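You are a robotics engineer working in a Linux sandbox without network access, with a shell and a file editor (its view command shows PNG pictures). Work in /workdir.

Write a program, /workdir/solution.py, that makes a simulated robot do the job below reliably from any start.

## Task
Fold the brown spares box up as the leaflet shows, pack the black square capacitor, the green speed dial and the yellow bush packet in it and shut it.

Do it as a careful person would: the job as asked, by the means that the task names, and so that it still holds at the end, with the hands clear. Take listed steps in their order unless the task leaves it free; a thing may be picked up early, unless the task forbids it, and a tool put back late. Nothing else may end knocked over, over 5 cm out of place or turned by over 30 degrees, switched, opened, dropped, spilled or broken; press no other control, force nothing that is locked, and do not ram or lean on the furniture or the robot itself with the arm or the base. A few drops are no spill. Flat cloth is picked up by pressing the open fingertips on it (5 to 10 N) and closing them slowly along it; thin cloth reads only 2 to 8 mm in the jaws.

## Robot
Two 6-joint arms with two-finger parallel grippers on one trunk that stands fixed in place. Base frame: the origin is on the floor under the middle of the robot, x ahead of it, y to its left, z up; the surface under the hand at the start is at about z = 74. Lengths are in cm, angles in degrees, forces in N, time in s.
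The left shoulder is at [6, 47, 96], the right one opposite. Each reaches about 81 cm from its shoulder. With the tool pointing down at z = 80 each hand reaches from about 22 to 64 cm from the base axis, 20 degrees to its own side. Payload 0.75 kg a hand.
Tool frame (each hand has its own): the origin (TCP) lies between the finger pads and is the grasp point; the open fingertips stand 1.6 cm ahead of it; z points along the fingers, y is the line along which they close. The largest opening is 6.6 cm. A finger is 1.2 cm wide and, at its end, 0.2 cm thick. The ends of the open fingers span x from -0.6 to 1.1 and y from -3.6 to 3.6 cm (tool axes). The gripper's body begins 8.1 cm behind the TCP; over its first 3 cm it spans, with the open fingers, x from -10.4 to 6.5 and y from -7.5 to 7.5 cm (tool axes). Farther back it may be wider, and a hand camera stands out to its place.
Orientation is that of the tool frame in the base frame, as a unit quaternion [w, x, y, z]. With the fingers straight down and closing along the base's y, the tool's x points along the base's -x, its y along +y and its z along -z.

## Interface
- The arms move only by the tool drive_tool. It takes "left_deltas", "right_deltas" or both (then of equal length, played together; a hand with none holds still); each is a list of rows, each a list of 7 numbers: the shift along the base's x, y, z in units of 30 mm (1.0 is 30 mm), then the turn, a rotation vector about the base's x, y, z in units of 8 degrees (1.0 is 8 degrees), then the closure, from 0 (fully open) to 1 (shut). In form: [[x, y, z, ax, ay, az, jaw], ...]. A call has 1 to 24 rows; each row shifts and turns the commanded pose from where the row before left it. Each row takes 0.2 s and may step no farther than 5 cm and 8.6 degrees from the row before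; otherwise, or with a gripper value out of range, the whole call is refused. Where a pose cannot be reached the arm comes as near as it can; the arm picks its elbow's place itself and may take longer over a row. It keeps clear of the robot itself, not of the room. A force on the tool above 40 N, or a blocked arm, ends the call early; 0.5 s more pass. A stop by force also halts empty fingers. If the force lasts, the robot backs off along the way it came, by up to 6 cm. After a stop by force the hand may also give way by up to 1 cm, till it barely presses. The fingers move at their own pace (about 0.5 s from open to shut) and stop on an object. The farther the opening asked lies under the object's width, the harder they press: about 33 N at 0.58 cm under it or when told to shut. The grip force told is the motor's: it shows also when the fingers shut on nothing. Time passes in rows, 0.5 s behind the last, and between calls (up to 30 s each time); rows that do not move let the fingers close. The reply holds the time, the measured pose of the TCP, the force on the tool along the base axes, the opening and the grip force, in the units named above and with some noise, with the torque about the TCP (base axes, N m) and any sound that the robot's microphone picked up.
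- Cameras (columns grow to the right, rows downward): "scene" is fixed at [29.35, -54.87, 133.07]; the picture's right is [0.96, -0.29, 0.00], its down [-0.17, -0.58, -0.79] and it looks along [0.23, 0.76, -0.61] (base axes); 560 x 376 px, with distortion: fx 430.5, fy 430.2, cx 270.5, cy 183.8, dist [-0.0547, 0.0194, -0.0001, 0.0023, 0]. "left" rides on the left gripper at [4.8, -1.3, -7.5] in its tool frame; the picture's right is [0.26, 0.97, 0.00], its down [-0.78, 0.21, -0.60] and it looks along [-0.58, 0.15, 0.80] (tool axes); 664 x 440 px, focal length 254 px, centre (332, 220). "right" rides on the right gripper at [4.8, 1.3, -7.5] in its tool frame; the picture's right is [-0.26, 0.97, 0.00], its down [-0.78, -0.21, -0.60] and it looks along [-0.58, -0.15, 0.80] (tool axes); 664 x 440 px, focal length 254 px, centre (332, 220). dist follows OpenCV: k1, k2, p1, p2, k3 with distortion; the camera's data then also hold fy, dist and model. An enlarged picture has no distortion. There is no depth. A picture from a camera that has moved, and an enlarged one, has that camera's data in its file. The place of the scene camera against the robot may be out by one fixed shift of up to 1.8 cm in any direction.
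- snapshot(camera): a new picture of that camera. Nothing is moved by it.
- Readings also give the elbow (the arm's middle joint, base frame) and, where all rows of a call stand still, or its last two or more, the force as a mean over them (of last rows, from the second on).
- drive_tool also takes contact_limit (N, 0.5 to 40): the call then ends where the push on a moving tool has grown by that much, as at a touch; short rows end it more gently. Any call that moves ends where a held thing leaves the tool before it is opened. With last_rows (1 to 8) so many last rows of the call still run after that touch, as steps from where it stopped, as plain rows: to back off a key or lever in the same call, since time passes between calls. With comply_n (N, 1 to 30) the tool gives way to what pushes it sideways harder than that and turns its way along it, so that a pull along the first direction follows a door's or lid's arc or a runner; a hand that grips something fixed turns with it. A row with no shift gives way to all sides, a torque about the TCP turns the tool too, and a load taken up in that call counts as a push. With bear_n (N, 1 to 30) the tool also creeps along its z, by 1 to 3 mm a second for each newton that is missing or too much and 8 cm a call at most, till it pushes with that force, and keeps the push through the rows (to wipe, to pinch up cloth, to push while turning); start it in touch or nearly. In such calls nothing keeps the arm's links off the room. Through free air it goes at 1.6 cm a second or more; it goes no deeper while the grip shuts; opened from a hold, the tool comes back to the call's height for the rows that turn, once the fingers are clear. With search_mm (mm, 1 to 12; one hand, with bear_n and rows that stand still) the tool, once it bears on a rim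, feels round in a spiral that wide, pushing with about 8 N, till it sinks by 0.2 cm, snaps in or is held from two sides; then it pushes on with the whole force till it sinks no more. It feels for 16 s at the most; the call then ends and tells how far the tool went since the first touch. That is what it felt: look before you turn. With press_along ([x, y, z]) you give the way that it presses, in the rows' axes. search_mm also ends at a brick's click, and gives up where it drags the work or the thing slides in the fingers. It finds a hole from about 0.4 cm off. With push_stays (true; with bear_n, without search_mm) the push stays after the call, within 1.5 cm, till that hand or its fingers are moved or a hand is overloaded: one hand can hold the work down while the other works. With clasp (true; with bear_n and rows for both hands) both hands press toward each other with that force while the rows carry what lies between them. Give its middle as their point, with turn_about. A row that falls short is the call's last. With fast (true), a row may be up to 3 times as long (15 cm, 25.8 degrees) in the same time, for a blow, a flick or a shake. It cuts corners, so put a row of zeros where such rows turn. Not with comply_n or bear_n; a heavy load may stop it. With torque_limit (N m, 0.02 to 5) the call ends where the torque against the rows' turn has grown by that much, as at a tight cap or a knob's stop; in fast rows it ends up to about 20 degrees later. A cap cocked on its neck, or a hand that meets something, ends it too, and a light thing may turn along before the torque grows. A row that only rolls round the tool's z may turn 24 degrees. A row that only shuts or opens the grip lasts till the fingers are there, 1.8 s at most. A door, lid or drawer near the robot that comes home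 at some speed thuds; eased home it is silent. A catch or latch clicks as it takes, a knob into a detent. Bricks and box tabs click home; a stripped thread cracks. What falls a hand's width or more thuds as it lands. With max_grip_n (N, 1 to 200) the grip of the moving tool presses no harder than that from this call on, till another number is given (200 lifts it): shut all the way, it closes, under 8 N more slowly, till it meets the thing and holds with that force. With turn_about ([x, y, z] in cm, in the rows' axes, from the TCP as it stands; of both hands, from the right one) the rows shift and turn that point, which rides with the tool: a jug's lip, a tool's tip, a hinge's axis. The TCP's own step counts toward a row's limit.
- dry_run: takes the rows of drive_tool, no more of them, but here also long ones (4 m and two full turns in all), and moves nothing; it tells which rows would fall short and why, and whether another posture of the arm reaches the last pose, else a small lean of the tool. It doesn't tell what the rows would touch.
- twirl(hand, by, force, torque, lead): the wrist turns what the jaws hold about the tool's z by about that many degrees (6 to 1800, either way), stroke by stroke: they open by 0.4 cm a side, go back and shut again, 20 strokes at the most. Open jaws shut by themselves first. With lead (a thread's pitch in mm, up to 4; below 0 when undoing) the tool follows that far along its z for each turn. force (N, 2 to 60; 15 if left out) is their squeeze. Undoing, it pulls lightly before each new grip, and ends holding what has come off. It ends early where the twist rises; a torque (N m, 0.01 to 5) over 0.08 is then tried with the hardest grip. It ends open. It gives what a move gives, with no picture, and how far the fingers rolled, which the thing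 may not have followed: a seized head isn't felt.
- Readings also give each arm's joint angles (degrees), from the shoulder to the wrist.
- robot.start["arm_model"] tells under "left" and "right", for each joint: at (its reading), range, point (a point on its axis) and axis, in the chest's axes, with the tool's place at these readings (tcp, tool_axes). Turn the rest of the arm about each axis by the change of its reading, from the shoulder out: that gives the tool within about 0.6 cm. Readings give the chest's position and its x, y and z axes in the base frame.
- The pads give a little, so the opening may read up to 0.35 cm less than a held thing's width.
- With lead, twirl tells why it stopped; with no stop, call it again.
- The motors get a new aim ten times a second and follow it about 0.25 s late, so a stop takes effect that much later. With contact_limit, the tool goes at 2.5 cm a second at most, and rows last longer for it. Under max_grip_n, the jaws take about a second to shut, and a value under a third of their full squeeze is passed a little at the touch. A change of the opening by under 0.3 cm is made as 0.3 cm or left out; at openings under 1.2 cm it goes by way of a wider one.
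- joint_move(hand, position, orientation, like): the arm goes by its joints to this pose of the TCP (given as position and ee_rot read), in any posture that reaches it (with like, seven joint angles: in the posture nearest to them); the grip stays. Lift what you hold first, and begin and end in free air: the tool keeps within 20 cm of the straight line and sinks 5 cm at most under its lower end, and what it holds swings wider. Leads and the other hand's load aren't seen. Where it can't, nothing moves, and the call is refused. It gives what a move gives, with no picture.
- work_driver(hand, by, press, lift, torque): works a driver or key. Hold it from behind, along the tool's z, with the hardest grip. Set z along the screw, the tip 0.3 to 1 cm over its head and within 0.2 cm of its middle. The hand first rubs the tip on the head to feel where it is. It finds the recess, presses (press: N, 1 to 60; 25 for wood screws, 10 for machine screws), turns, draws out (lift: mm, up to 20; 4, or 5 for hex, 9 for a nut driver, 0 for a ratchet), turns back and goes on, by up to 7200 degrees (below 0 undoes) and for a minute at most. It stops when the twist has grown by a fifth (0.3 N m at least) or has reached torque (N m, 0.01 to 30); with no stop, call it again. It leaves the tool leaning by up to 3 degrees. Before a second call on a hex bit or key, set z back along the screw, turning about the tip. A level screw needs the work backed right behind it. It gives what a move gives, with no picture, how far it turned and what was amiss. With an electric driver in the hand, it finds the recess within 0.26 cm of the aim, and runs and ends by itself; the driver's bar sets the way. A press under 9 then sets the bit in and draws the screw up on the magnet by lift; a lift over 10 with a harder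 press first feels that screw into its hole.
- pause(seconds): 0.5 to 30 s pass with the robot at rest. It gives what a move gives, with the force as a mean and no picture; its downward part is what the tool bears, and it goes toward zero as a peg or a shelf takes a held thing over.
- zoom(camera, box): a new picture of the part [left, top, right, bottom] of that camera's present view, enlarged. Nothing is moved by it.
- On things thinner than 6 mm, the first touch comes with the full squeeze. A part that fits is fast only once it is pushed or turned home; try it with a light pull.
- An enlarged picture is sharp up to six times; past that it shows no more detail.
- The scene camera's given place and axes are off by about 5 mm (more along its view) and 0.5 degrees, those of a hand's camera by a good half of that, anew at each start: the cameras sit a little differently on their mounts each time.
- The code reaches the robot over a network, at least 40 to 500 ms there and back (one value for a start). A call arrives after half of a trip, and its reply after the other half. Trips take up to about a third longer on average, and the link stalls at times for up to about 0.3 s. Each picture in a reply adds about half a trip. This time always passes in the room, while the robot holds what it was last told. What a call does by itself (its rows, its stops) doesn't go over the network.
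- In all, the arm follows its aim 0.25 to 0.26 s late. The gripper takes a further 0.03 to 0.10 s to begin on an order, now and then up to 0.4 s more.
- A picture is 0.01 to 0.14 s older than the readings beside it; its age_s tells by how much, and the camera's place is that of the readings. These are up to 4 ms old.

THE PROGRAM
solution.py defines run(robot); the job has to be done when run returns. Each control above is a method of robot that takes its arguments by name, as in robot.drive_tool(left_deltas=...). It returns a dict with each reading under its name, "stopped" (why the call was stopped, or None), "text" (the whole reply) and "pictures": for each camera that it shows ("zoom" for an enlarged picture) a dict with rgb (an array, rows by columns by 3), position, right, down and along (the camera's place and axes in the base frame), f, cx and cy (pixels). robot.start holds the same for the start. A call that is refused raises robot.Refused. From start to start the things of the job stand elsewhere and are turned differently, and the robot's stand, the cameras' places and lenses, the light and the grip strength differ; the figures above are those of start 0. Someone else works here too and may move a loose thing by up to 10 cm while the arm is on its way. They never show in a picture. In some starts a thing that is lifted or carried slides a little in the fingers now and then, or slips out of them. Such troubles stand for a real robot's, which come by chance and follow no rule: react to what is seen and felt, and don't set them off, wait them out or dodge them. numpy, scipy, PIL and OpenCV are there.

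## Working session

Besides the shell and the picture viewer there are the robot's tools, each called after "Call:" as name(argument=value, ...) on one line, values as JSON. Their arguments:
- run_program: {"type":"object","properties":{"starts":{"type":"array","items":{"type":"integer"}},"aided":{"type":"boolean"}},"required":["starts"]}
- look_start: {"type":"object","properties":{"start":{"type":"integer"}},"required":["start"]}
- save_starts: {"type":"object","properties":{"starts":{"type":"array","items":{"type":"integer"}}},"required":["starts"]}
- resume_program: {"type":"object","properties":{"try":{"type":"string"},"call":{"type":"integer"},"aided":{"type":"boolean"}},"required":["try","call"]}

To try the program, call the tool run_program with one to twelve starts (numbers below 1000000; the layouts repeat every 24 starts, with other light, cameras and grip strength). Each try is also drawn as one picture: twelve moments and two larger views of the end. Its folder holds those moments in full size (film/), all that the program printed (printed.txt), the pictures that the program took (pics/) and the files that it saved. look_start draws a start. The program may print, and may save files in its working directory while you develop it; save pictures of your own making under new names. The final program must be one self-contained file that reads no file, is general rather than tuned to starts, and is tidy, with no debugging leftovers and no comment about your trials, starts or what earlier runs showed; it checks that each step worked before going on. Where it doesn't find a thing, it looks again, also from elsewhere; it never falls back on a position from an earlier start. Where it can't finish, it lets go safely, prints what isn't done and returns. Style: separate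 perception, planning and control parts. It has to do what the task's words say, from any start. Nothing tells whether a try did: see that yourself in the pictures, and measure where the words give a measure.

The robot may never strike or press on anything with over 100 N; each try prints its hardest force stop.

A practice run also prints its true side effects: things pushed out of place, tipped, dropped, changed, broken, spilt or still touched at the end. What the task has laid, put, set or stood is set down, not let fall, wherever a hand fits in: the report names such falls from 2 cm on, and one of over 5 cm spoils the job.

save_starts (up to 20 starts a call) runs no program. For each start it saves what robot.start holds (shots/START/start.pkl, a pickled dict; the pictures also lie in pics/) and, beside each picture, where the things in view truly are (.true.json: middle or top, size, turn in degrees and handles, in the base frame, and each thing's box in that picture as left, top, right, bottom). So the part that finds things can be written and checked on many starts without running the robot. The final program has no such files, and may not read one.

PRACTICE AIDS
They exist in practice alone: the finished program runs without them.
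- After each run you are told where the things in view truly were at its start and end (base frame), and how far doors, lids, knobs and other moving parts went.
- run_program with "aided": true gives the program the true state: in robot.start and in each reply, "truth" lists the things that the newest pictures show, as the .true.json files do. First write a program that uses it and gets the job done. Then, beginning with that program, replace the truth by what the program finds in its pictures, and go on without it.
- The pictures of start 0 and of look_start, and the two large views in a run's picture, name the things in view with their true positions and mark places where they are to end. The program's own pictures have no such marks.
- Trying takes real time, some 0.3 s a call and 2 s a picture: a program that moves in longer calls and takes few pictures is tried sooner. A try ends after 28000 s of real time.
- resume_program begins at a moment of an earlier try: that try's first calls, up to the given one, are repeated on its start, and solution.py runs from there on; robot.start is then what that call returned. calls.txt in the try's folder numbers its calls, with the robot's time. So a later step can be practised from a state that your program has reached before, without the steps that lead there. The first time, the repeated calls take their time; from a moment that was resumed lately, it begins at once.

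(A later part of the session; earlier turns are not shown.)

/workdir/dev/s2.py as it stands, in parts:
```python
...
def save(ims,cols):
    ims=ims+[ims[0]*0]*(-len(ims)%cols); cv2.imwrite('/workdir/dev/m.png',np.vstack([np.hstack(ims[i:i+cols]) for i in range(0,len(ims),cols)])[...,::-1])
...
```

```bash
cd /workdir; cat dev/plan.py
```

```text
from contextlib import suppress
from itertools import product
from scipy.spatial.distance import cdist
from geom import *

# ---------------------------------------------------------------- planning

PLATFORM_X, PLATFORM_Z = 19.5, 85.0      # the robot's own body, with the room that it wants
CLEAR_Z = TABLE_Z + 9                    # fingertips travel at least this high
WORK_Y = (-17, 50)                       # the stretch of the table that is free
SOLID_Y = -7.5                           # right of this a fingertip may sink into the gap between two tables
LEAST_EASE = 0.2
CLAMP_Y = 7.9                            # the middle of the finished front wall
WING_ROOM = 6.6                          # the lid's wings come down this far from the middle
SKEWS = (12, -12, 24, -24)
HALF_SHUT = 58                           # the lid's angle when its flap is bent in


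def lean(tilt, heading, roll=0.0):
    """Tool axes with the fingers tilted from the vertical toward a heading."""
    out = vec(cosd(heading), sind(heading), 0)
    return frame(out * sind(tilt) - UP * cosd(tilt), np.cross(UP, out)) @ turn(UP, roll)


def pad_axes(inward, tilt, skew, finger, twist=0.0):
    """Tool axes with that finger's pad facing inward, and upward by tilt.

    The tool leans sideways by skew; twist brings the lower corner of the fingertip to the fore."""
    across = np.cross(UP, inward)
    normal = inward * cosd(tilt) + UP * sind(tilt) + across * np.sign(skew) * np.tan(np.radians(twist))
    down = inward * sind(tilt) - UP * cosd(tilt)
    return frame(down * cosd(skew) + across * sind(skew), -finger * normal)


def bearing_of(side, point):
    reach = point - SHOULDER[side]
    return np.degrees(np.arctan2(reach[1], reach[0]))


def signs(name):
    """On which side of the box (far: 1) and at which end (back: 1) a panel is."""
    return (1 if 'far' in name else -1), (-1 if 'front' in name else 1)


def placed(balls, position, axes):
    return np.c_[balls[:, :3] @ axes.T + position, balls[:, 3]]


def arm_balls(side, q, width):
    position, axes, _, pivots = chain(side, q)
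    forearm = np.c_[np.linspace(pivots[3], pivots[2], 7)[1:], np.full(6, 3.2)]
    return np.vstack([placed(gripper_balls(side, width), position, axes), forearm])


def gap(balls, others):
    return (cdist(balls[:, :3], others[:, :3]) - balls[:, 3:] - others[:, 3]).min()


def gap_to_points(balls, points):
    return (cdist(balls[:, :3], points).min(1) - balls[:, 3]).min()


def gap_to_platform(balls):
    return (np.linalg.norm(np.maximum(balls[:, [0, 2]] - (PLATFORM_X, PLATFORM_Z), 0), axis=1) - balls[:, 3]).min()


def height_of(balls, free=WORK_Y):
    """How high the balls stay over the table, and over whatever may stand beside the stretch that the box needs."""
    beside = np.maximum(free[0] - balls[:, 1], balls[:, 1] - free[1])
    height, clutter = balls[:, 2] - TABLE_Z, np.where(balls[:, 1] > 0, 8.5, 5.0)
    return (np.minimum(height, np.hypot(np.minimum(beside, 0), np.maximum(height - clutter, 0))) - balls[:, 3]).min()


class Stance:
    """One way to take a fingertip through some steps, and how much room the arm has on it.

    It begins at a ready point above the first step. ease is the scarcest margin, as a share of what is wanted."""

    def __init__(self, side, finger, steps, rims, ready=None, free=WORK_Y):
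        self.side, self.finger, self.steps, self.axes = side, finger, steps, steps[0].axes
        first = steps[0].point
        self.ready = replace(steps[0], point=vec(*first[:2], max(CLEAR_Z, first[2] + 3.5)) if ready is None else ready)
        self.ease, self.stretch, margins, balls, postures = -np.inf, np.inf, [], [], []
        for step in [self.ready] + steps[:-1:max(1, len(steps) // 4)] + steps[-1:]:
            position = step.point - step.axes @ fingertip(finger, step.width)
            q = inverse(side, position, step.axes)
            if q is None or postures and np.abs(q - postures[-1]).max() > 120:
                return
            stretch = np.linalg.norm(position - step.axes[:, 2] * HAND - SHOULDER[side])
            self.stretch = min(self.stretch, stretch)
            margins += [(60.3 - stretch) / 2.5, (JOINT_HIGH[1] - q[1]) / 8, (JOINT_HIGH[4] - q[4]) / 10,
                        (175 - np.abs(q[[2, 3, 5]]).max()) / 15, (q[4] - 5) / 12]
            postures.append(q)
            balls.append(arm_balls(side, q, step.width))
        self.start, self.balls = postures[0], np.vstack(balls)
        self.ease = min(*margins, gap_to_platform(self.balls) + 0.5, height_of(self.balls, free) / 2.5, gap_to_points(self.balls, rims) / 2)

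    def follow_box(self, old, new):
        """Carries the steps along with a box that has shifted."""
        spin = new.axes @ old.axes.T
        self.steps = [replace(step, point=new.at(*old.local(step.point)), axes=spin @ step.axes) for step in self.steps]


def best(stances):
    """The stance with most room; earlier ones win where there is plenty."""
    stance = max(stances, key=lambda s: min(s.ease, 1.2))
    if stance.ease < LEAST_EASE:
        raise Trouble('no arm can get at it there')
    return stance


def rate_pairs(firsts, seconds):
    usable = [[s for s in stances if s.ease > 0] for stances in (firsts, seconds)]
    top = (0.0, None, None)
    for a, b in product(*usable):
        if min(a.ease, b.ease, 1.3) > top[0]:
            top = max(top, (min(a.ease, b.ease, (gap(a.balls, b.balls) - 1.5) / 3, 1.3), a, b), key=lambda pair: pair[0])
    return top


def best_pair(firsts, seconds):
    """The two stances, one for each arm, that leave most room."""
    ease, first, second = rate_pairs(firsts, seconds)
    if ease < LEAST_EASE:
        raise Trouble('the arms cannot get at it there')
    return first, second


def resting(side):
    s = 1 if side == 'left' else -1
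    point = vec(33, s * 30, 99)
    return Stance(side, 0, [Step(point, lean(10, -s * 30), OPEN)], ZERO[None], ready=point)


HOME = {side: resting(side).start for side in SHOULDER}


def plan_route(now, goals, widths, rims):
    """Joint angles through which the arms swing to their goals, clear of each other and of all on the table."""
    def room(state):
        balls = {side: np.vstack([arm_balls(side, q, widths[side]), placed(finger_balls(widths[side]), *forward(side, q))])
                 for side, q in state.items()}
        moving = np.vstack([balls[side] for side in goals])
        return min(gap(*balls.values()) - 4, height_of(moving) - 6, gap_to_points(moving, rims) - 2, gap_to_platform(moving) - 0.5)

    def raised(state):
        poses = {side: forward(side, state[side]) for side in goals}
        higher = {side: inverse(side, p + UP * np.clip(98 - p[2], 0, 10), R) for side, (p, R) in poses.items()}
        return state | {side: q for side, q in higher.items() if q is not None and np.abs(q - state[side]).max() < 60}

    mix = lambda left, right: {'left': left['left'], 'right': right['right']}
    end, home = now | goals, now | {side: HOME[side] for side in goals}
    wanted, rated = min(0, room(now), room(end)) - 0.3, []
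    for a, b in ((now, end), (raised(now), raised(end))):
        for between in ([], [mix(b, a)], [mix(a, b)], [mix(home, a), mix(home, b)], [mix(a, home), mix(b, home)],
                        [home, mix(home, b)], [home, mix(b, home)]):
            states = [now, a, *between, b, end]
            legs = [(p, q) for p, q in zip(states, states[1:]) if any(np.abs(p[s] - q[s]).max() > 0.05 for s in goals)]
            least = min((room({s: p[s] + (q[s] - p[s]) * share for s in p}) for p, q in legs
                         for share in np.linspace(0.05, 1, 14)), default=0.0)
            rated.append((least, [{side: q[side] for side in goals} for _, q in legs]))
            if least >= wanted:
                return rated[-1][1]
    least, route = max(rated, key=lambda pair: pair[0])
    if least < wanted - 2.5:
        raise Trouble('there is no clear way for the arms')
    return route


def viewing(side, target, tilt, heading, distance, across, rims):
    """A stance in which the camera has the target in the part of its picture that the fingers leave clear."""
    sight = lean(tilt, heading)[:, 2]
    axes = frame(sight, across) @ turn(Y, 13) @ turn(UP, 15 if side == 'left' else -15)
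    point = target - sight * distance + axes @ (fingertip(0, OPEN) - CAMERA[side])
    return Stance(side, 0, [Step(point, axes, OPEN)], rims, ready=point)


def plan_look(box, focus, distance):
    """Two views of the box, one from each side."""
    target, rims = box.at(*focus, 2), box.rims()
    views = {'left': product((25, 33, 42), (-90, -70, -50, -30)), 'right': product((28, 36, 44), (55, 35, 75, 15))}
    return best_pair(*[[viewing(side, target, *view, distance, box.axes @ Y, rims) for view in own] for side, own in views.items()])


def plan_peek(box, target, holder, headings=(45, 60, 30, 75)):
    """A slanting view of a spot for the free hand, while the other holds on."""
    side, s = OTHER[holder.side], 1 if holder.side == 'left' else -1
    views = [viewing(side, target, tilt, box.yaw + s * heading, 33, box.axes @ Y, box.rims())
             for heading, tilt in product(headings, (40, 33, 48))]
    return best_pair(views, [holder])[0]


def plan_calibration(box):
    """Pairs of views of the flat blank with the wrists turned in many ways."""
    rims, pairs = box.rims(), []
    for tilt, aside, roll, distance in ((12, 0, 60, 24), (40, 25, 120, 30), (42, -30, 20, 26), (20, -20, -60, 30), (38, 20, -120, 24)):
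        options = []
        for side, y, s in (('left', 17, 1), ('right', -7, -1)):
            target = box.at(0, y)
            headings = [bearing_of(side, target) + s * (aside + more) for more in (0, -25, 25)]
            options.append([viewing(side, target, tilt + more, heading, distance, lean(0, heading, s * roll)[:, 1], rims)
                            for more, heading in product((0, 8, 16, 24), headings)])
        ease, *pair = rate_pairs(*options)
        if ease > 0.3:
            pairs.append(pair)
    return pairs


def pressing_stances(side, points, rims, tilts=(15, 23, 30, 34, 38)):
    """Ways to press with the shut fingers on these points. An arm that is folded tight is too stiff for it."""
    heading = bearing_of(side, points[0])
    stances = [Stance(side, 0, [Step(p, lean(tilt, heading + aside, roll), 0.0) for p in points], rims)
               for tilt, aside, roll in product(tilts, (0, -17, 17, -38, 38), (0, -45, 45, -90, 90, -140, 140, 180))]
    for stance in stances:
        stance.ease = min(stance.ease, (stance.stretch - 19) / 11)
    return stances


def holders(side, box, spots, rims=None):
    rims = box.rims() if rims is None else rims
    return [stance for spot in spots for stance in pressing_stances(side, [box.at(*spot, CARD)], rims)]


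def plan_spot(box, spot, planner, *details):
    """The place nearest to the spot at which the box can be worked on, even if it comes to lie a little off."""
    def workable(x, y, yaw):
        with suppress(Trouble):
            return all(planner(Box(x + dx, y + dy, yaw, box.angles), *details) for dx, dy in product((0.6, -0.6), repeat=2))

    places = (vec(*spot) + shift for shift in ((0, 0, 0), (-1.5, 0, 0), (0, 1.5, 0), (0, -1.5, 0), (1.5, 0, 0), (-2.5, 0, -2)))
    return next((place for place in places if workable(*place)), spot)


def plan_drag(box, goal):
    """Both hands press on the blank and slide it."""
    rims = np.vstack([box.rims(), goal.rims()])
    front = (-11.5, -5) if box.angles['inner'] < 5 else (-2, -5) if box.angles['front'] < 20 else (2, -1)
    spots = {'right': product((0, 4, -3), front), 'left': product((0, 4), (19, 15, 11, 23))}
    options = [[stance for spot in own for stance in
                pressing_stances(side, [box.at(*spot, CARD), goal.at(*spot, CARD)], rims, (15, 8, 23, 30, 37))]
               for side, own in spots.items()]
    return best_pair(*options)


@dataclass
class Fold:
    """A panel that is lifted off the table and folded over. Places are in the box frame."""
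    name: str
    inward: np.ndarray
    width: float
    pry_at: tuple
    crease_at: tuple
    hold_at: tuple
    worker: str
    tilts: tuple
    preload: float = 14.0
    twist: float = 15.0

    def point(self, box, at, angle):
        """Where the pad's tip is when it holds the panel at this angle."""
        hinge, inward = box.at(*at, CARD / 2), box.axes @ self.inward
        out = -inward * cosd(angle) + UP * sind(angle)
        if angle <= 90:
            return hinge + out * self.width - UP * min(1.3, self.width * sind(angle)) - inward * 0.15
        return hinge + out * (self.width - 1.3) + (-inward * sind(angle) - UP * cosd(angle)) * 0.25


FOLDS = {fold.name: fold for fold in (
    Fold('far side', -X, 5.25, (HALF, -2), (HALF, 5), ((-5, -5), (-5, -2), (-3, -3)), 'left', (12,)),
    Fold('near side', X, 5.25, (-HALF, -2), (-HALF, 5), ((5, -5), (5, -2), (5, 0), (3, -3)), 'left', (10,)),
    Fold('inner', Y, 5.15, (0, -13.8), (0, -13.8), ((0, 4), (0, 2)), 'right', (20,)),
    Fold('far wing', -X, 4.42, (WING_X, 20.5), (WING_X, 24), ((-5.5, 16.5), (-5.5, 19)), 'left', (12,)),
    Fold('near wing', X, 4.42, (-WING_X, 20.5), (-WING_X, 24.5), ((2, 16.5), (0, 16.5), (4, 18)), 'left', (10, 20)),
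    Fold('flap', -Y, 4.49, (-1, FLAP_Y), (1, FLAP_Y), ((-3, 16.5), (0, 16.5)), 'left', (16,), 10.0),
)}


def plan_fold(box, fold, limit):
    inward = box.axes @ fold.inward
    path = [fold.point(box, fold.pry_at, 0) - inward * 1.2, fold.point(box, fold.pry_at, 70),
            fold.point(box, fold.crease_at, 30) - inward * 1.5, fold.point(box, fold.crease_at, limit)]
    if path[0][1] < SOLID_Y:
        raise Trouble('the panel lies too near the edge of the table')
    rims = box.rims([name for name in PANELS if fold.name in (name, PANELS[name][0])])
    workers = [Stance(fold.worker, finger, [Step(p, pad_axes(inward, tilt, skew, finger, fold.twist), OPEN) for p in path], rims)
               for tilt, skew, finger in product(fold.tilts, SKEWS, (1, -1))]
    return best_pair(workers, holders(OTHER[fold.worker], box, fold.hold_at))


def ear_point(box, name, angle, lever=4.4):
    """Where a fingertip is when it holds the ear at this angle from outside."""
    s, e = signs(name)
    wall = box.angles[PANELS[name][0]]
    hinge = vec(s * (HALF + 1.6 * cosd(wall)), e * EAR_Y, 1.7)
    flat, inward = Y * e, vec(-s * sind(wall), 0, cosd(wall))
    along, outside = flat * cosd(angle) + inward * sind(angle), flat * sind(angle) - inward * cosd(angle)
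    x, y, _ = hinge + along * lever + outside * (0.15 + 0.7 * abs(sind(angle)))
    return box.at(x, y, np.interp(angle, (0, 35, 70, 150), (2.7, 3.0, 2.5, 1.7)))


def plan_ear(box, name):
    s, e = signs(name)
    side = 'left' if e > 0 else 'right'
    rims, inward = box.rims([name]), -s * box.axes @ X
    path = [ear_point(box, name, min(box.angles[name] - 40, 20), 5.5), ear_point(box, name, 90), ear_point(box, name, 130)]
    workers = [Stance(side, finger, [Step(p, pad_axes(inward, 10, skew * s * e, finger), width)
                                     for p, width in zip(path, (OPEN, 3.5, 3.5))], rims)
               for skew, finger in product((20, 28, 12), (1, -1))]
    if box.angles['front'] > 80:
        return best_pair(workers, [plan_lid_hold(box)])
    return best_pair(workers, holders(OTHER[side], box, [(-s * x, -e * y) for x, y in ((2, 3), (2, 11), (4, -3))], rims))


def plan_nudge(box, name, angle):
    """The shut fingers lean a standing side wall over to this angle."""
    s, _ = signs(name)
    outside = 1 if angle > box.angles[name] else -1
    inward, rims = -s * box.axes @ X, box.rims([name, name.replace('side', 'back ear')])
    spot = lambda a, off: box.at(s * (HALF + WALL * cosd(a) + outside * off), 4.5, 4.2)
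    path = [spot(box.angles[name], 2.2), spot(angle, 0.5)]
    workers = [Stance('left', 0, [Step(p, pad_axes(inward, 8, skew * s, finger), 0.0) for p in path], rims)
               for skew, finger in product((20, 28, 12, 36), (1, -1))]
    return best_pair(workers, holders('right', box, [(-s * x, y) for x, y in ((2, -3), (2, 0), (4, 3))]))


def plan_pull(box):
    """The right hand stands the inner wall up, pinches it and draws the front wall up by it."""
    rims, inward, fold = box.rims(WALLS), box.axes @ Y, FOLDS['inner']
    along = lambda a: vec(0, -cosd(a), sind(a))

    def pinch(front, tilt):
        crease = vec(0, -HALF, CARD / 2) + WALL * along(front) + 0.67 * along((front + 90 - tilt) / 2)
        return box.at(*(crease + np.interp(front, (0, 25), (3.0, 2.1)) * along(90 - tilt)))

    workers = []
    for skew, finger in product((0, *SKEWS), (1, -1)):
        axes = lambda tilt: pad_axes(inward, tilt, skew, finger)
        steps = [Step(fold.point(box, (0, -14.1), box.angles['inner']) - inward * 1.8, axes(15), OPEN)]
        steps += [Step(pinch(front, tilt), axes(tilt), 0.0) for front, tilt in zip(np.linspace(0, 84, 9), np.linspace(15, 2, 9))]
        workers.append(Stance('right', finger, steps, rims))
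    return best_pair(workers, holders('left', box, ((0, -2), (0, 0)), rims))


# The leading fingertip's way over the front wall: y from the wall's foot, z, the tool's tilt, the opening.
ROLL = ((-8.5, 7.5, 30, 0), (-5.2, 8.3, 30, 0), (-3.2, 9.0, 30, 0), (-1.2, 9.3, 30, 2), (0.6, 9.0, 30, 4), (1.7, 8.3, 30, 5.5),
        (2.2, 7.6, 28, 5.5), (2.5, 6.9, 26, 5.3), (2.8, 6.0, 23, 5.0), (3.0, 5.0, 19, 4.6), (3.2, 4.0, 14, 4.2),
        (3.2, 3.0, 9, 3.9), (3.0, 2.0, 4, 3.6), (2.7, 1.4, 0, 3.2))
# Where the inner wall is already bent far over, the trailing finger first stands the front wall up.
SECOND_ROLL = ((-2.0, 8.2, 42, 6.6), (1.5, 8.2, 42, 6.6), (4.1, 8.2, 42, 6.6), (3.5, 6.8, 33, 5.2), (3.2, 5.6, 24, 4.5), *ROLL[-5:])


def plan_roll(box):
    """The right hand rolls the inner wall over and clamps it; the left holds the base and then lies across the rim."""
    rims, inward = box.rims(WALLS), box.axes @ Y
    axes, point = lean(66, box.yaw - 90), box.at(6, -CLAMP_Y - 1.3, 6.0)
    presser = Stance('left', 0, [Step(point, axes, 0.0)], rims, ready=point - axes[:, 2] * 6 + UP * 4)
    way = ROLL if sum(box.angles[name] for name in WALLS) < 115 else SECOND_ROLL
    worker = Stance('right', 1, [Step(box.at(-4, y - HALF, z), pad_axes(inward, tilt, -12, -1), width) for y, z, tilt, width in way], rims)
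    return *best_pair([worker], holders('left', box, ((0, 2), (0, 4)), rims)), best([presser])


def plan_carry(box, goal):
    """A hand takes the finished tray by a side wall. A squeeze on the front wall would work its tabs loose."""
    stances = []
    for name, (side, y) in product(SIDES, (('right', -2), ('left', 2))):
        s, _ = signs(name)
        rims = np.vstack([b.rims([name]) for b in (box, goal)])
        stances += [Stance(side, 0, [Step(b.at(s * HALF, y, 3.2), pad_axes(b.axes @ X, 0, skew, finger), 3.2) for b in (box, goal)], rims)
                    for skew, finger in product((0, *SKEWS, 36, -36), (1, -1))]
    return best(stances)


def plan_item_look(box, target):
    """Two views of a spot on the table, both from the robot's side."""
    rims = box.rims()
    return best_pair(*[[viewing(side, target + Y * s * 5, tilt, -s * heading, distance, Y, rims)
                        for distance, tilt, heading in product((36, 42), (25, 35, 45), (30, 50, 10))]
                       for side, s in (('left', 1), ('right', -1))])


def reaching(side, spot, tilt, heading, roll, width, obstacles, lift=0.0):
    """A stance with upright pads on both sides of a spot on the table."""
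    axes = lean(tilt, heading, roll)
    point = spot + axes[:, 2] * vec(0.9, 0.9, 0) + UP * (0.6 * sind(tilt) + lift)
    ready, free = vec(*(point - axes[:, 2] * 9)[:2], CLEAR_Z + 1 + lift), (min(WORK_Y[0], spot[1] - 12), max(WORK_Y[1], spot[1] + 12))
    stance = Stance(side, 0, [Step(point, axes, width)], obstacles, ready, free)
    fingers = placed(finger_balls(width), point - axes @ fingertip(0, width), axes)
    stance.ease = min(stance.ease, gap_to_points(fingers, obstacles) / 0.6)
    return stance


def plan_pack(box, item, others):
    """How to take the item, and how to set it down in a free quarter of the box."""
    walls = [box.at(*box.local(point)[:2], z) for point in box.rims() if point[2] > TABLE_Z + 4.5 for z in (1, 2.5, 4, 5.4)]
    obstacles = np.vstack(walls + [part for other in others for part in other.parts()])
    slots = [box.at(x, y, CARD) for x, y in product((2.9, -2.9), (3.4, -2.4))]
    slots = [slot for slot in slots if all(np.linalg.norm(slot - other.place) > 4.4 for other in others)]
    takes = []
    for side, tilt, roll, quarter, off in product(SHOULDER, (0, 12, 22, 32, 40, 47, 54), (0, 180), range(4), (0, 12, -12, 24, -24, 36, -36)):
        length, width = item.size[quarter % 2], item.size[1 - quarter % 2]
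        span = min(width * cosd(off) + length * abs(sind(off)), np.hypot(length, width))
        take = reaching(side, item.place, tilt, item.yaw + 90 * quarter + off, roll, min(OPEN, max(span, 2 * item.foot) + 2.6), obstacles)
        if take.ease > 0:
            takes.append((min(take.ease, 0.9) - abs(off) / 60 - 0.5 * (quarter % 2) - tilt / 150, take, tilt, roll, width, 90 * quarter + off))
    for _, take, tilt, roll, width, skew in sorted(takes, key=lambda option: -option[0])[:10]:
        puts = []
        for less, aside, slot in product(range(0, min(tilt, 30) + 1, 10), (0, 25, -25, 50, -50), slots):
            heading = bearing_of(take.side, slot) + aside
            put = reaching(take.side, slot, tilt - less, heading, roll, width + 1.4, obstacles, 2.2 * sind(less))
            corners = np.vstack(replace(item, place=slot, yaw=heading - skew).parts())
            put.ease = min(put.ease, (WING_ROOM - np.abs((corners - box.origin) @ box.axes[:, 0]).max()) / 1.8)
            puts.append(put)
        put = max(puts, key=lambda stance: min(stance.ease, 0.9), default=None)
        if put and put.ease > LEAST_EASE:
            take.ready, put.ready = replace(take.ready, width=OPEN), replace(put.ready, width=0.0)
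            return take, put
    raise Trouble(f'no hand can get at the {item.name}')


def lid_edge(box, angle, radius=20.6):
    """A point on the back wall and lid, swung up together about the back wall's foot."""
    return box.at(0, HALF + radius * cosd(angle), CARD / 2 + radius * sind(angle))


def lid_face(box, angle, radius=5.2):
    """Where a fingertip pushes on the outside of the lid while the back wall stands upright."""
    return box.at(0, HALF - radius * sind(angle), 5.47 + radius * cosd(angle))


def lid_angle(box, point):
    _, y, z = box.local(point)
    return np.degrees(np.arctan2(HALF - y, z - 5.47))


def straddling(box, angle, finger):
    """One open finger holds the lid at this angle; the other stands behind the back wall and keeps the box from sliding."""
    point = lid_face(box, angle)
    tilt = min(48, np.degrees(np.arccos((HALF + 0.1 - box.local(point)[1]) / OPEN)))
    return Step(point, pad_axes(-box.axes @ Y, tilt, 0, -finger), OPEN)


def flap_face(box, lid, flap, radius):
    """Where a fingertip pushes on the outside of the flap."""
    out = lambda angle: box.axes @ vec(0, -sind(angle), cosd(angle))
    return box.at(0, HALF, 5.47) + out(lid) * 15.3 + out(lid + flap) * radius + out(lid + flap - 90) * 0.4


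def plan_lid_hold(box):
    """The right fingers lie across the near side wall, out of the lid's way."""
    rims = box.rims()
    return best(Stance('right', 0, [Step(box.at(-6.9, -3.7, 5.5), lean(tilt, box.yaw + heading, roll), 0.0)], rims)
                for tilt, heading, roll in product((55, 60, 50), (45, 30, 55), (180, 0)))


def plan_lid_lift(box):
    """The left hand pinches the flap and draws lid and back wall up by it."""
    inward, rims = box.axes @ Y, box.rims(['flap'])
    tilts = {a: np.interp(a, (0, 60), (box.angles['flap'] - 85, 32)) for a in range(0, 61, 10)}
    along = lambda tilt: UP * cosd(tilt) - inward * sind(tilt)
    grip = lambda a: lid_edge(box, a, 20.6 + min(a, 10) * 0.04) + along(tilts[a]) * 1.5
    return best(Stance('left', 0, [Step(grip(a), pad_axes(inward, tilt, skew, finger), 4.0) for a, tilt in tilts.items()], rims)
                for skew, finger in product((0, *SKEWS), (1, -1)))


def plan_lid_sweep(box):
    """The left fingers get behind the lid, stand the back wall up, and come to straddle the lid's crease."""
    inward, rims, stances = box.axes @ Y, box.rims(PANELS), []
    under = lambda a: lid_edge(box, a, 20.5) - (inward * cosd(64) + UP * sind(64)) * np.interp(a, (22, 70), (4.5, 3.5)) + inward * 0.6
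    lifting = [under(22) + inward * 4, *map(under, range(22, 71, 12)), lid_edge(box, 77, 12), lid_edge(box, 88, 10)]
    for roll, finger in product((180, 0), (1, -1)):
        if box.angles['back'] + box.angles['lid'] < 75:
            steps = [Step(point, lean(48, box.yaw - 90, roll), 0.0) for point in lifting] + [replace(straddling(box, 8, finger), width=0.0)]
            steps += [straddling(box, angle, finger) for angle in (13, 28, 43)]
        else:
            steps = [Step(box.at(0, y, 8.4), pad_axes(-inward, 55, 0, -finger), OPEN) for y in (17, 11, 8, 6.3, 4.8)]
        steps += [straddling(box, angle, finger) for angle in (HALF_SHUT, 90)]
        stances.append(Stance('left', finger, steps, rims, ready=steps[0].point + UP * 9 + inward * 3))
    return best(stances)


def tucking(box, lid):
    """Where a fingertip keeps the flap within the front wall as the lid comes down."""
    flap, radius = np.interp(lid, (56, 66, 74, 81), (121, 126, 122, 110)), np.interp(lid, (72, 81), (2.6, 1.6))
    return flap_face(box, lid, flap, radius)


def plan_tuck(box):
    """The right fingers bend the flap in under the half shut lid, and lead it down behind the front wall."""
    rims = box.rims(PANELS)
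    points = [flap_face(box, box.angles['lid'], flap, 3.2) for flap in (25, 50, 72, 95, 118)] + [tucking(box, 81)]
    return best(Stance('right', 0, [Step(point, lean(tilt, box.yaw + heading, roll), 0.0) for point in points],
                       rims, ready=box.at(0, -15, 14)) for tilt, heading, roll in product((45, 40, 35), (75, 60, 45), (180, 0)))


def plan_lid_press(box):
    """The right fingers press the tucked lid down."""
    points, rims = (lid_face(box, box.angles['lid'], 13) + UP * 2, box.at(0, -5, 6.5)), box.rims(PANELS)
    return best(Stance('right', 0, [Step(point, lean(tilt, box.yaw + heading, roll), 0.0) for point in points], rims)
                for tilt, heading, roll in product((45, 40, 35), (75, 60, 45), (180, 0)))


def plan_lift(box):
    return plan_lid_lift(box), plan_lid_hold(box)


def plan_shut(box):
    plan_tuck(box.folded({'lid': HALF_SHUT}))
    return plan_lid_sweep(box), plan_lid_hold(box)
```

```bash
cd /workdir; ls runs/090_start124 runs/090_start124/film; ls runs/090_start124/pics | grep png | tr '\n' ' ' | tail -c 1500; echo; cat runs/090_start124/printed.txt; sed -n 800,925p runs/090_start124/calls.txt | cut -c1-110
```

```text
runs/090_start124:
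calls.txt
film
film.png
pics
printed.txt
solution.py

runs/090_start124/film:
00_0s.png
01_52s.png
02_126s.png
03_214s.png
04_335s.png
05_516s.png
06_798s.png
07_984s.png
08_1213s.png
09_1499s.png
10_2047s.png
11_2362s.png
ight.png 322_right.png 323_left.png 335_left.png 336_right.png 338_right.png 339_left.png 349_left.png 350_right.png 352_left.png 353_right.png 355_right.png 356_left.png 369_left.png 370_right.png 372_right.png 373_left.png 380_right.png 399_left.png 400_right.png 403_right.png 404_left.png 412_right.png 429_left.png 430_right.png 432_left.png 433_right.png 440_left.png 457_left.png 458_right.png 460_left.png 461_right.png 469_left.png 486_left.png 487_right.png 489_left.png 490_right.png 497_left.png 507_left.png 508_right.png 511_right.png 512_left.png 521_right.png 543_left.png 544_right.png 547_left.png 548_right.png 560_left.png 572_left.png 573_right.png 575_right.png 576_left.png 583_right.png 633_left.png 634_right.png 636_right.png 645_left.png 646_right.png 648_left.png 665_left.png 676_left.png 677_right.png 679_left.png 693_left.png 703_left.png 704_right.png 706_right.png 719_right.png 730_left.png 731_right.png 733_right.png 741_left.png 742_right.png 745_left.png 746_right.png 756_left.png 776_left.png 778_left.png 799_left.png 801_left.png 813_left.png 814_right.png 817_left.png 818_right.png 829_left.png 849_left.png 851_left.png 871_left.png 873_left.png 884_left.png 885_right.png 887_left.png 888_right.png 899_left.png 917_left.png 919_left.png 928_left.png 929_right.png 933_left.png 934_right.png 942_left.png 960_left.png 961_right.png 964_left.png 965_right.png 974_left.png 986_left.png 987_right.png 989_left.png 990_right.png 992_left.png 993_right.png 
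While trying to fold the far front ear: the box does not come to lie where the arms get at it
Stopped: could not raise the lid. Not done: raise the lid, shut the lid.
800 1239.8 s drive_tool
801 1241.2 s drive_tool
802 1242.6 s drive_tool
803 1244.0 s drive_tool
804 1245.4 s drive_tool
805 1246.8 s drive_tool
806 1248.2 s drive_tool
807 1249.6 s drive_tool
808 1251.1 s drive_tool
809 1252.3 s drive_tool
810 1256.6 s drive_tool
811 1256.6 s snapshot
812 1258.8 s drive_tool
813 1258.9 s snapshot
814 1262.8 s drive_tool
815 1264.3 s drive_tool
816 1265.1 s drive_tool
817 1270.1 s drive_tool
818 1271.7 s pause
819 1274.5 s drive_tool
820 1276.5 s drive_tool
821 1278.8 s drive_tool
822 1283.1 s drive_tool
823 1283.1 s snapshot
824 1283.3 s snapshot
825 1287.7 s drive_tool
826 1287.7 s snapshot
827 1287.8 s snapshot
828 1289.4 s drive_tool
829 1290.1 s drive_tool
830 1291.1 s drive_tool
831 1292.7 s drive_tool
832 1294.3 s drive_tool
833 1295.8 s drive_tool
834 1296.8 s drive_tool
835 1297.8 s drive_tool
836 1298.8 s drive_tool
837 1300.6 s drive_tool
838 1300.7 s snapshot
839 1302.2 s drive_tool
840 1303.0 s drive_tool
841 1304.5 s drive_tool
842 1306.1 s drive_tool
843 1307.7 s drive_tool
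844 1308.9 s drive_tool
845 1310.1 s drive_tool
846 1311.5 s drive_tool
847 1312.9 s drive_tool
848 1314.3 s drive_tool
849 1315.7 s drive_tool
850 1317.1 s drive_tool
851 1318.5 s drive_tool
852 1319.9 s drive_tool
853 1321.5 s drive_tool
854 1322.5 s drive_tool
855 1324.3 s drive_tool
856 1324.4 s snapshot
857 1326.5 s drive_tool
858 1326.5 s snapshot
859 1328.7 s drive_tool
860 1330.1 s drive_tool
861 1330.9 s drive_tool
862 1334.7 s drive_tool
863 1336.7 s drive_tool
864 1338.7 s drive_tool
865 1340.9 s drive_tool
866 1344.3 s drive_tool
867 1344.4 s snapshot
868 1344.5 s snapshot
869 1350.8 s drive_tool
870 1352.0 s drive_tool
871 1352.0 s snapshot
872 1352.2 s snapshot
873 1353.3 s drive_tool
874 1354.1 s drive_tool
875 1355.7 s drive_tool
876 1357.2 s drive_tool
877 1358.2 s drive_tool
878 1359.2 s drive_tool
879 1361.0 s drive_tool
880 1361.1 s snapshot
881 1362.6 s drive_tool
882 1363.3 s drive_tool
883 1364.7 s drive_tool
884 1365.6 s drive_tool
885 1384.8 s drive_tool
886 1386.4 s drive_tool
887 1388.2 s drive_tool
888 1389.8 s drive_tool
889 1391.3 s drive_tool
890 1392.9 s drive_tool
891 1394.5 s drive_tool
892 1403.1 s pause
893 1408.1 s drive_tool
894 1409.9 s drive_tool
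895 1411.4 s drive_tool
896 1416.8 s drive_tool
897 1417.6 s drive_tool
898 1417.9 s snapshot
899 1418.1 s snapshot
900 1422.8 s drive_tool
901 1422.8 s snapshot
902 1423.0 s snapshot
903 1424.1 s drive_tool
904 1424.9 s drive_tool
905 1425.7 s drive_tool
906 1427.3 s drive_tool
907 1428.9 s drive_tool
908 1429.8 s drive_tool
909 1430.8 s drive_tool
910 1432.6 s drive_tool
911 1432.7 s snapshot
912 1434.2 s drive_tool
913 1434.9 s drive_tool
914 1436.7 s drive_tool
915 1437.9 s drive_tool
916 1439.1 s drive_tool
917 1440.3 s drive_tool
918 1448.8 s pause
919 1451.8 s drive_tool
920 1453.8 s drive_tool
921 1455.4 s drive_tool
922 1459.4 s drive_tool
923 1459.5 s snapshot
924 1459.7 s snapshot
925 1462.4 s drive_tool
```

```bash
cd /workdir; cat > dev/mp.py <<'E'
import sys,glob
from PIL import Image, ImageDraw
run=sys.argv[1]; ims=[]
for n in sys.argv[2:]:
    f=sorted(glob.glob(f'/workdir/runs/{run}/pics/{n}_*.png'))[0]
    im=Image.open(f).convert('RGB').resize((498,330)); ImageDraw.Draw(im).text((4,4),n,fill=(255,0,0)); ims.append(im)
W=3; H=(len(ims)+W-1)//W
m=Image.new('RGB',(498*W,330*H))
for i,im in enumerate(ims): m.paste(im,(498*(i%W),330*(i//W)))
m.save('/workdir/dev/m.png')
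E
python dev/mp.py 090_start124 873 884 885 917 919 928 929 933 934; ls runs/090_start124/pics | grep png | sort -n | tail -60 | tr '\n' ' '
```

```text
1226_right.png 1234_left.png 1246_left.png 1247_right.png 1250_left.png 1251_right.png 1259_left.png 1276_left.png 1277_right.png 1279_left.png 1280_right.png 1288_left.png 1300_left.png 1301_right.png 1303_left.png 1304_right.png 1312_left.png 1324_left.png 1325_right.png 1327_left.png 1328_right.png 1331_left.png 1332_right.png 1342_left.png 1358_left.png 1359_right.png 1361_left.png 1362_right.png 1370_left.png 1382_left.png 1383_right.png 1385_left.png 1386_right.png 1395_left.png 1408_left.png 1409_right.png 1412_left.png 1413_right.png 1422_left.png 1438_left.png 1439_right.png 1441_left.png 1442_right.png 1450_left.png 1463_left.png 1464_right.png 1466_left.png 1467_right.png 1469_left.png 1477_left.png 1478_right.png 1480_left.png 1481_right.png 1483_left.png 1484_right.png 1487_left.png 1488_right.png 1498_left.png 1514_left.png 1515_right.png 
```

View /workdir/dev/m.png

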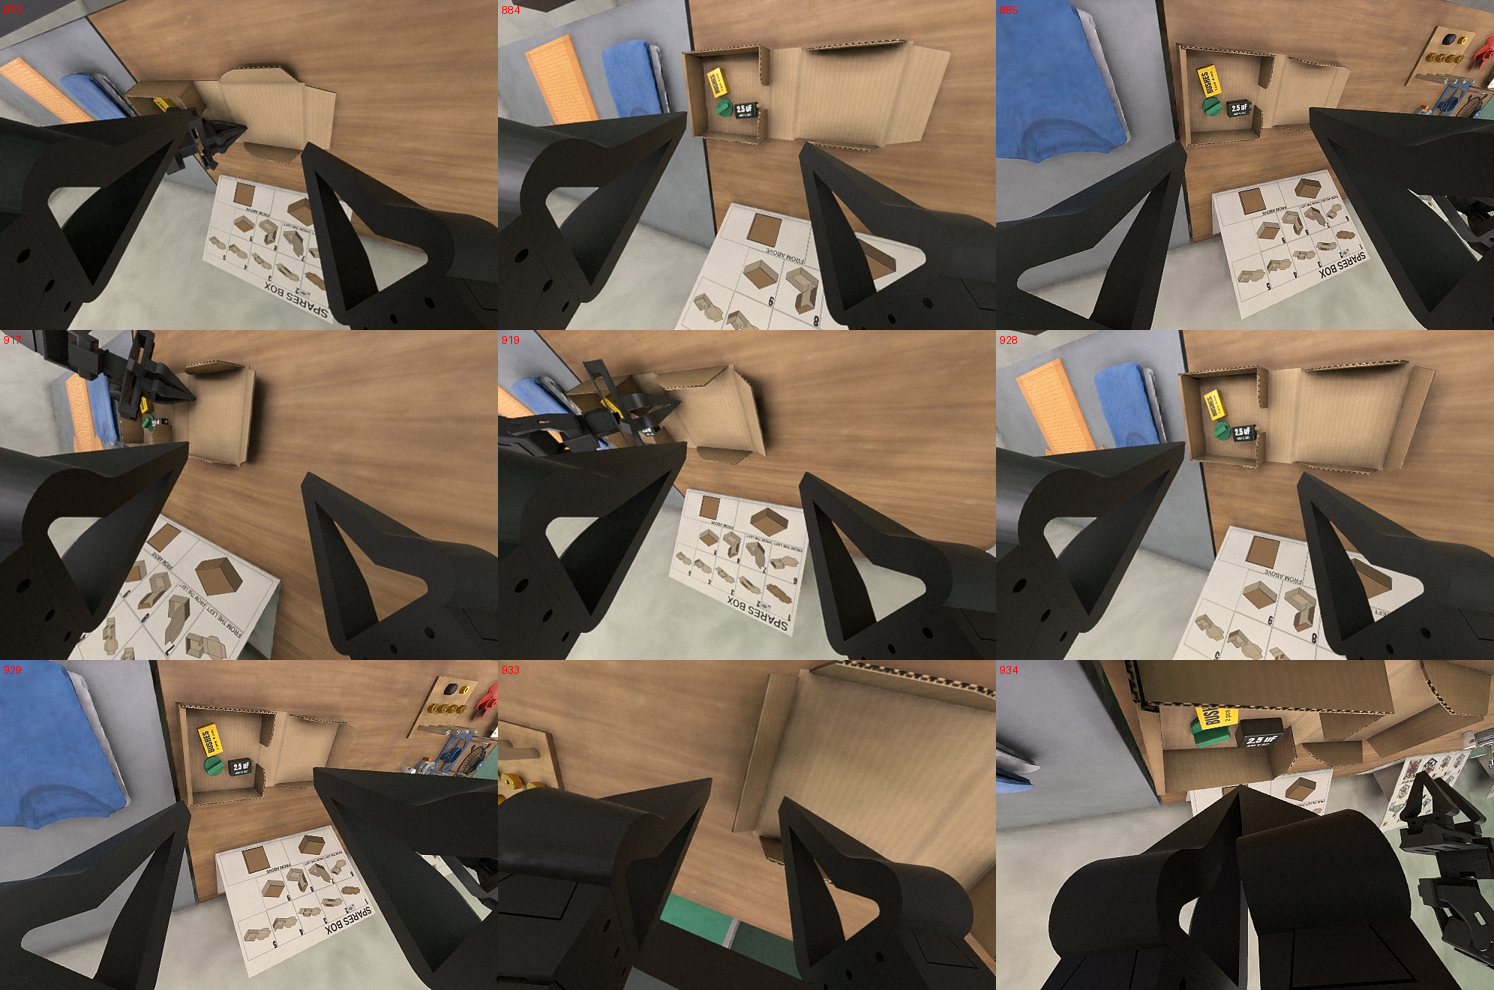

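```bash
cd /workdir; ls runs/090_start124/pics | grep png | sort -n | awk -F_ '$1>=928 && $1<1200' | tr '\n' ' '; python dev/mp.py 090_start124 942 960 961 964 974 986 987 989 992
```

```text
928_left.png 929_right.png 933_left.png 934_right.png 942_left.png 960_left.png 961_right.png 964_left.png 965_right.png 974_left.png 986_left.png 987_right.png 989_left.png 990_right.png 992_left.png 993_right.png 1002_left.png 1015_left.png 1016_right.png 1018_left.png 1019_right.png 1022_left.png 1023_right.png 1032_left.png 1049_left.png 1050_right.png 1052_left.png 1053_right.png 1063_left.png 1077_left.png 1078_right.png 1080_left.png 1081_right.png 1083_left.png 1084_right.png 1091_left.png 1103_left.png 1104_right.png 1106_left.png 1107_right.png 1111_left.png 1112_right.png 1121_left.png 1138_left.png 1139_right.png 1141_left.png 1142_right.png 1149_left.png 1162_left.png 1163_right.png 1165_left.png 1166_right.png 1175_left.png 1188_left.png 1189_right.png 1191_left.png 1192_right.png 1195_left.png 1196_right.png 
```

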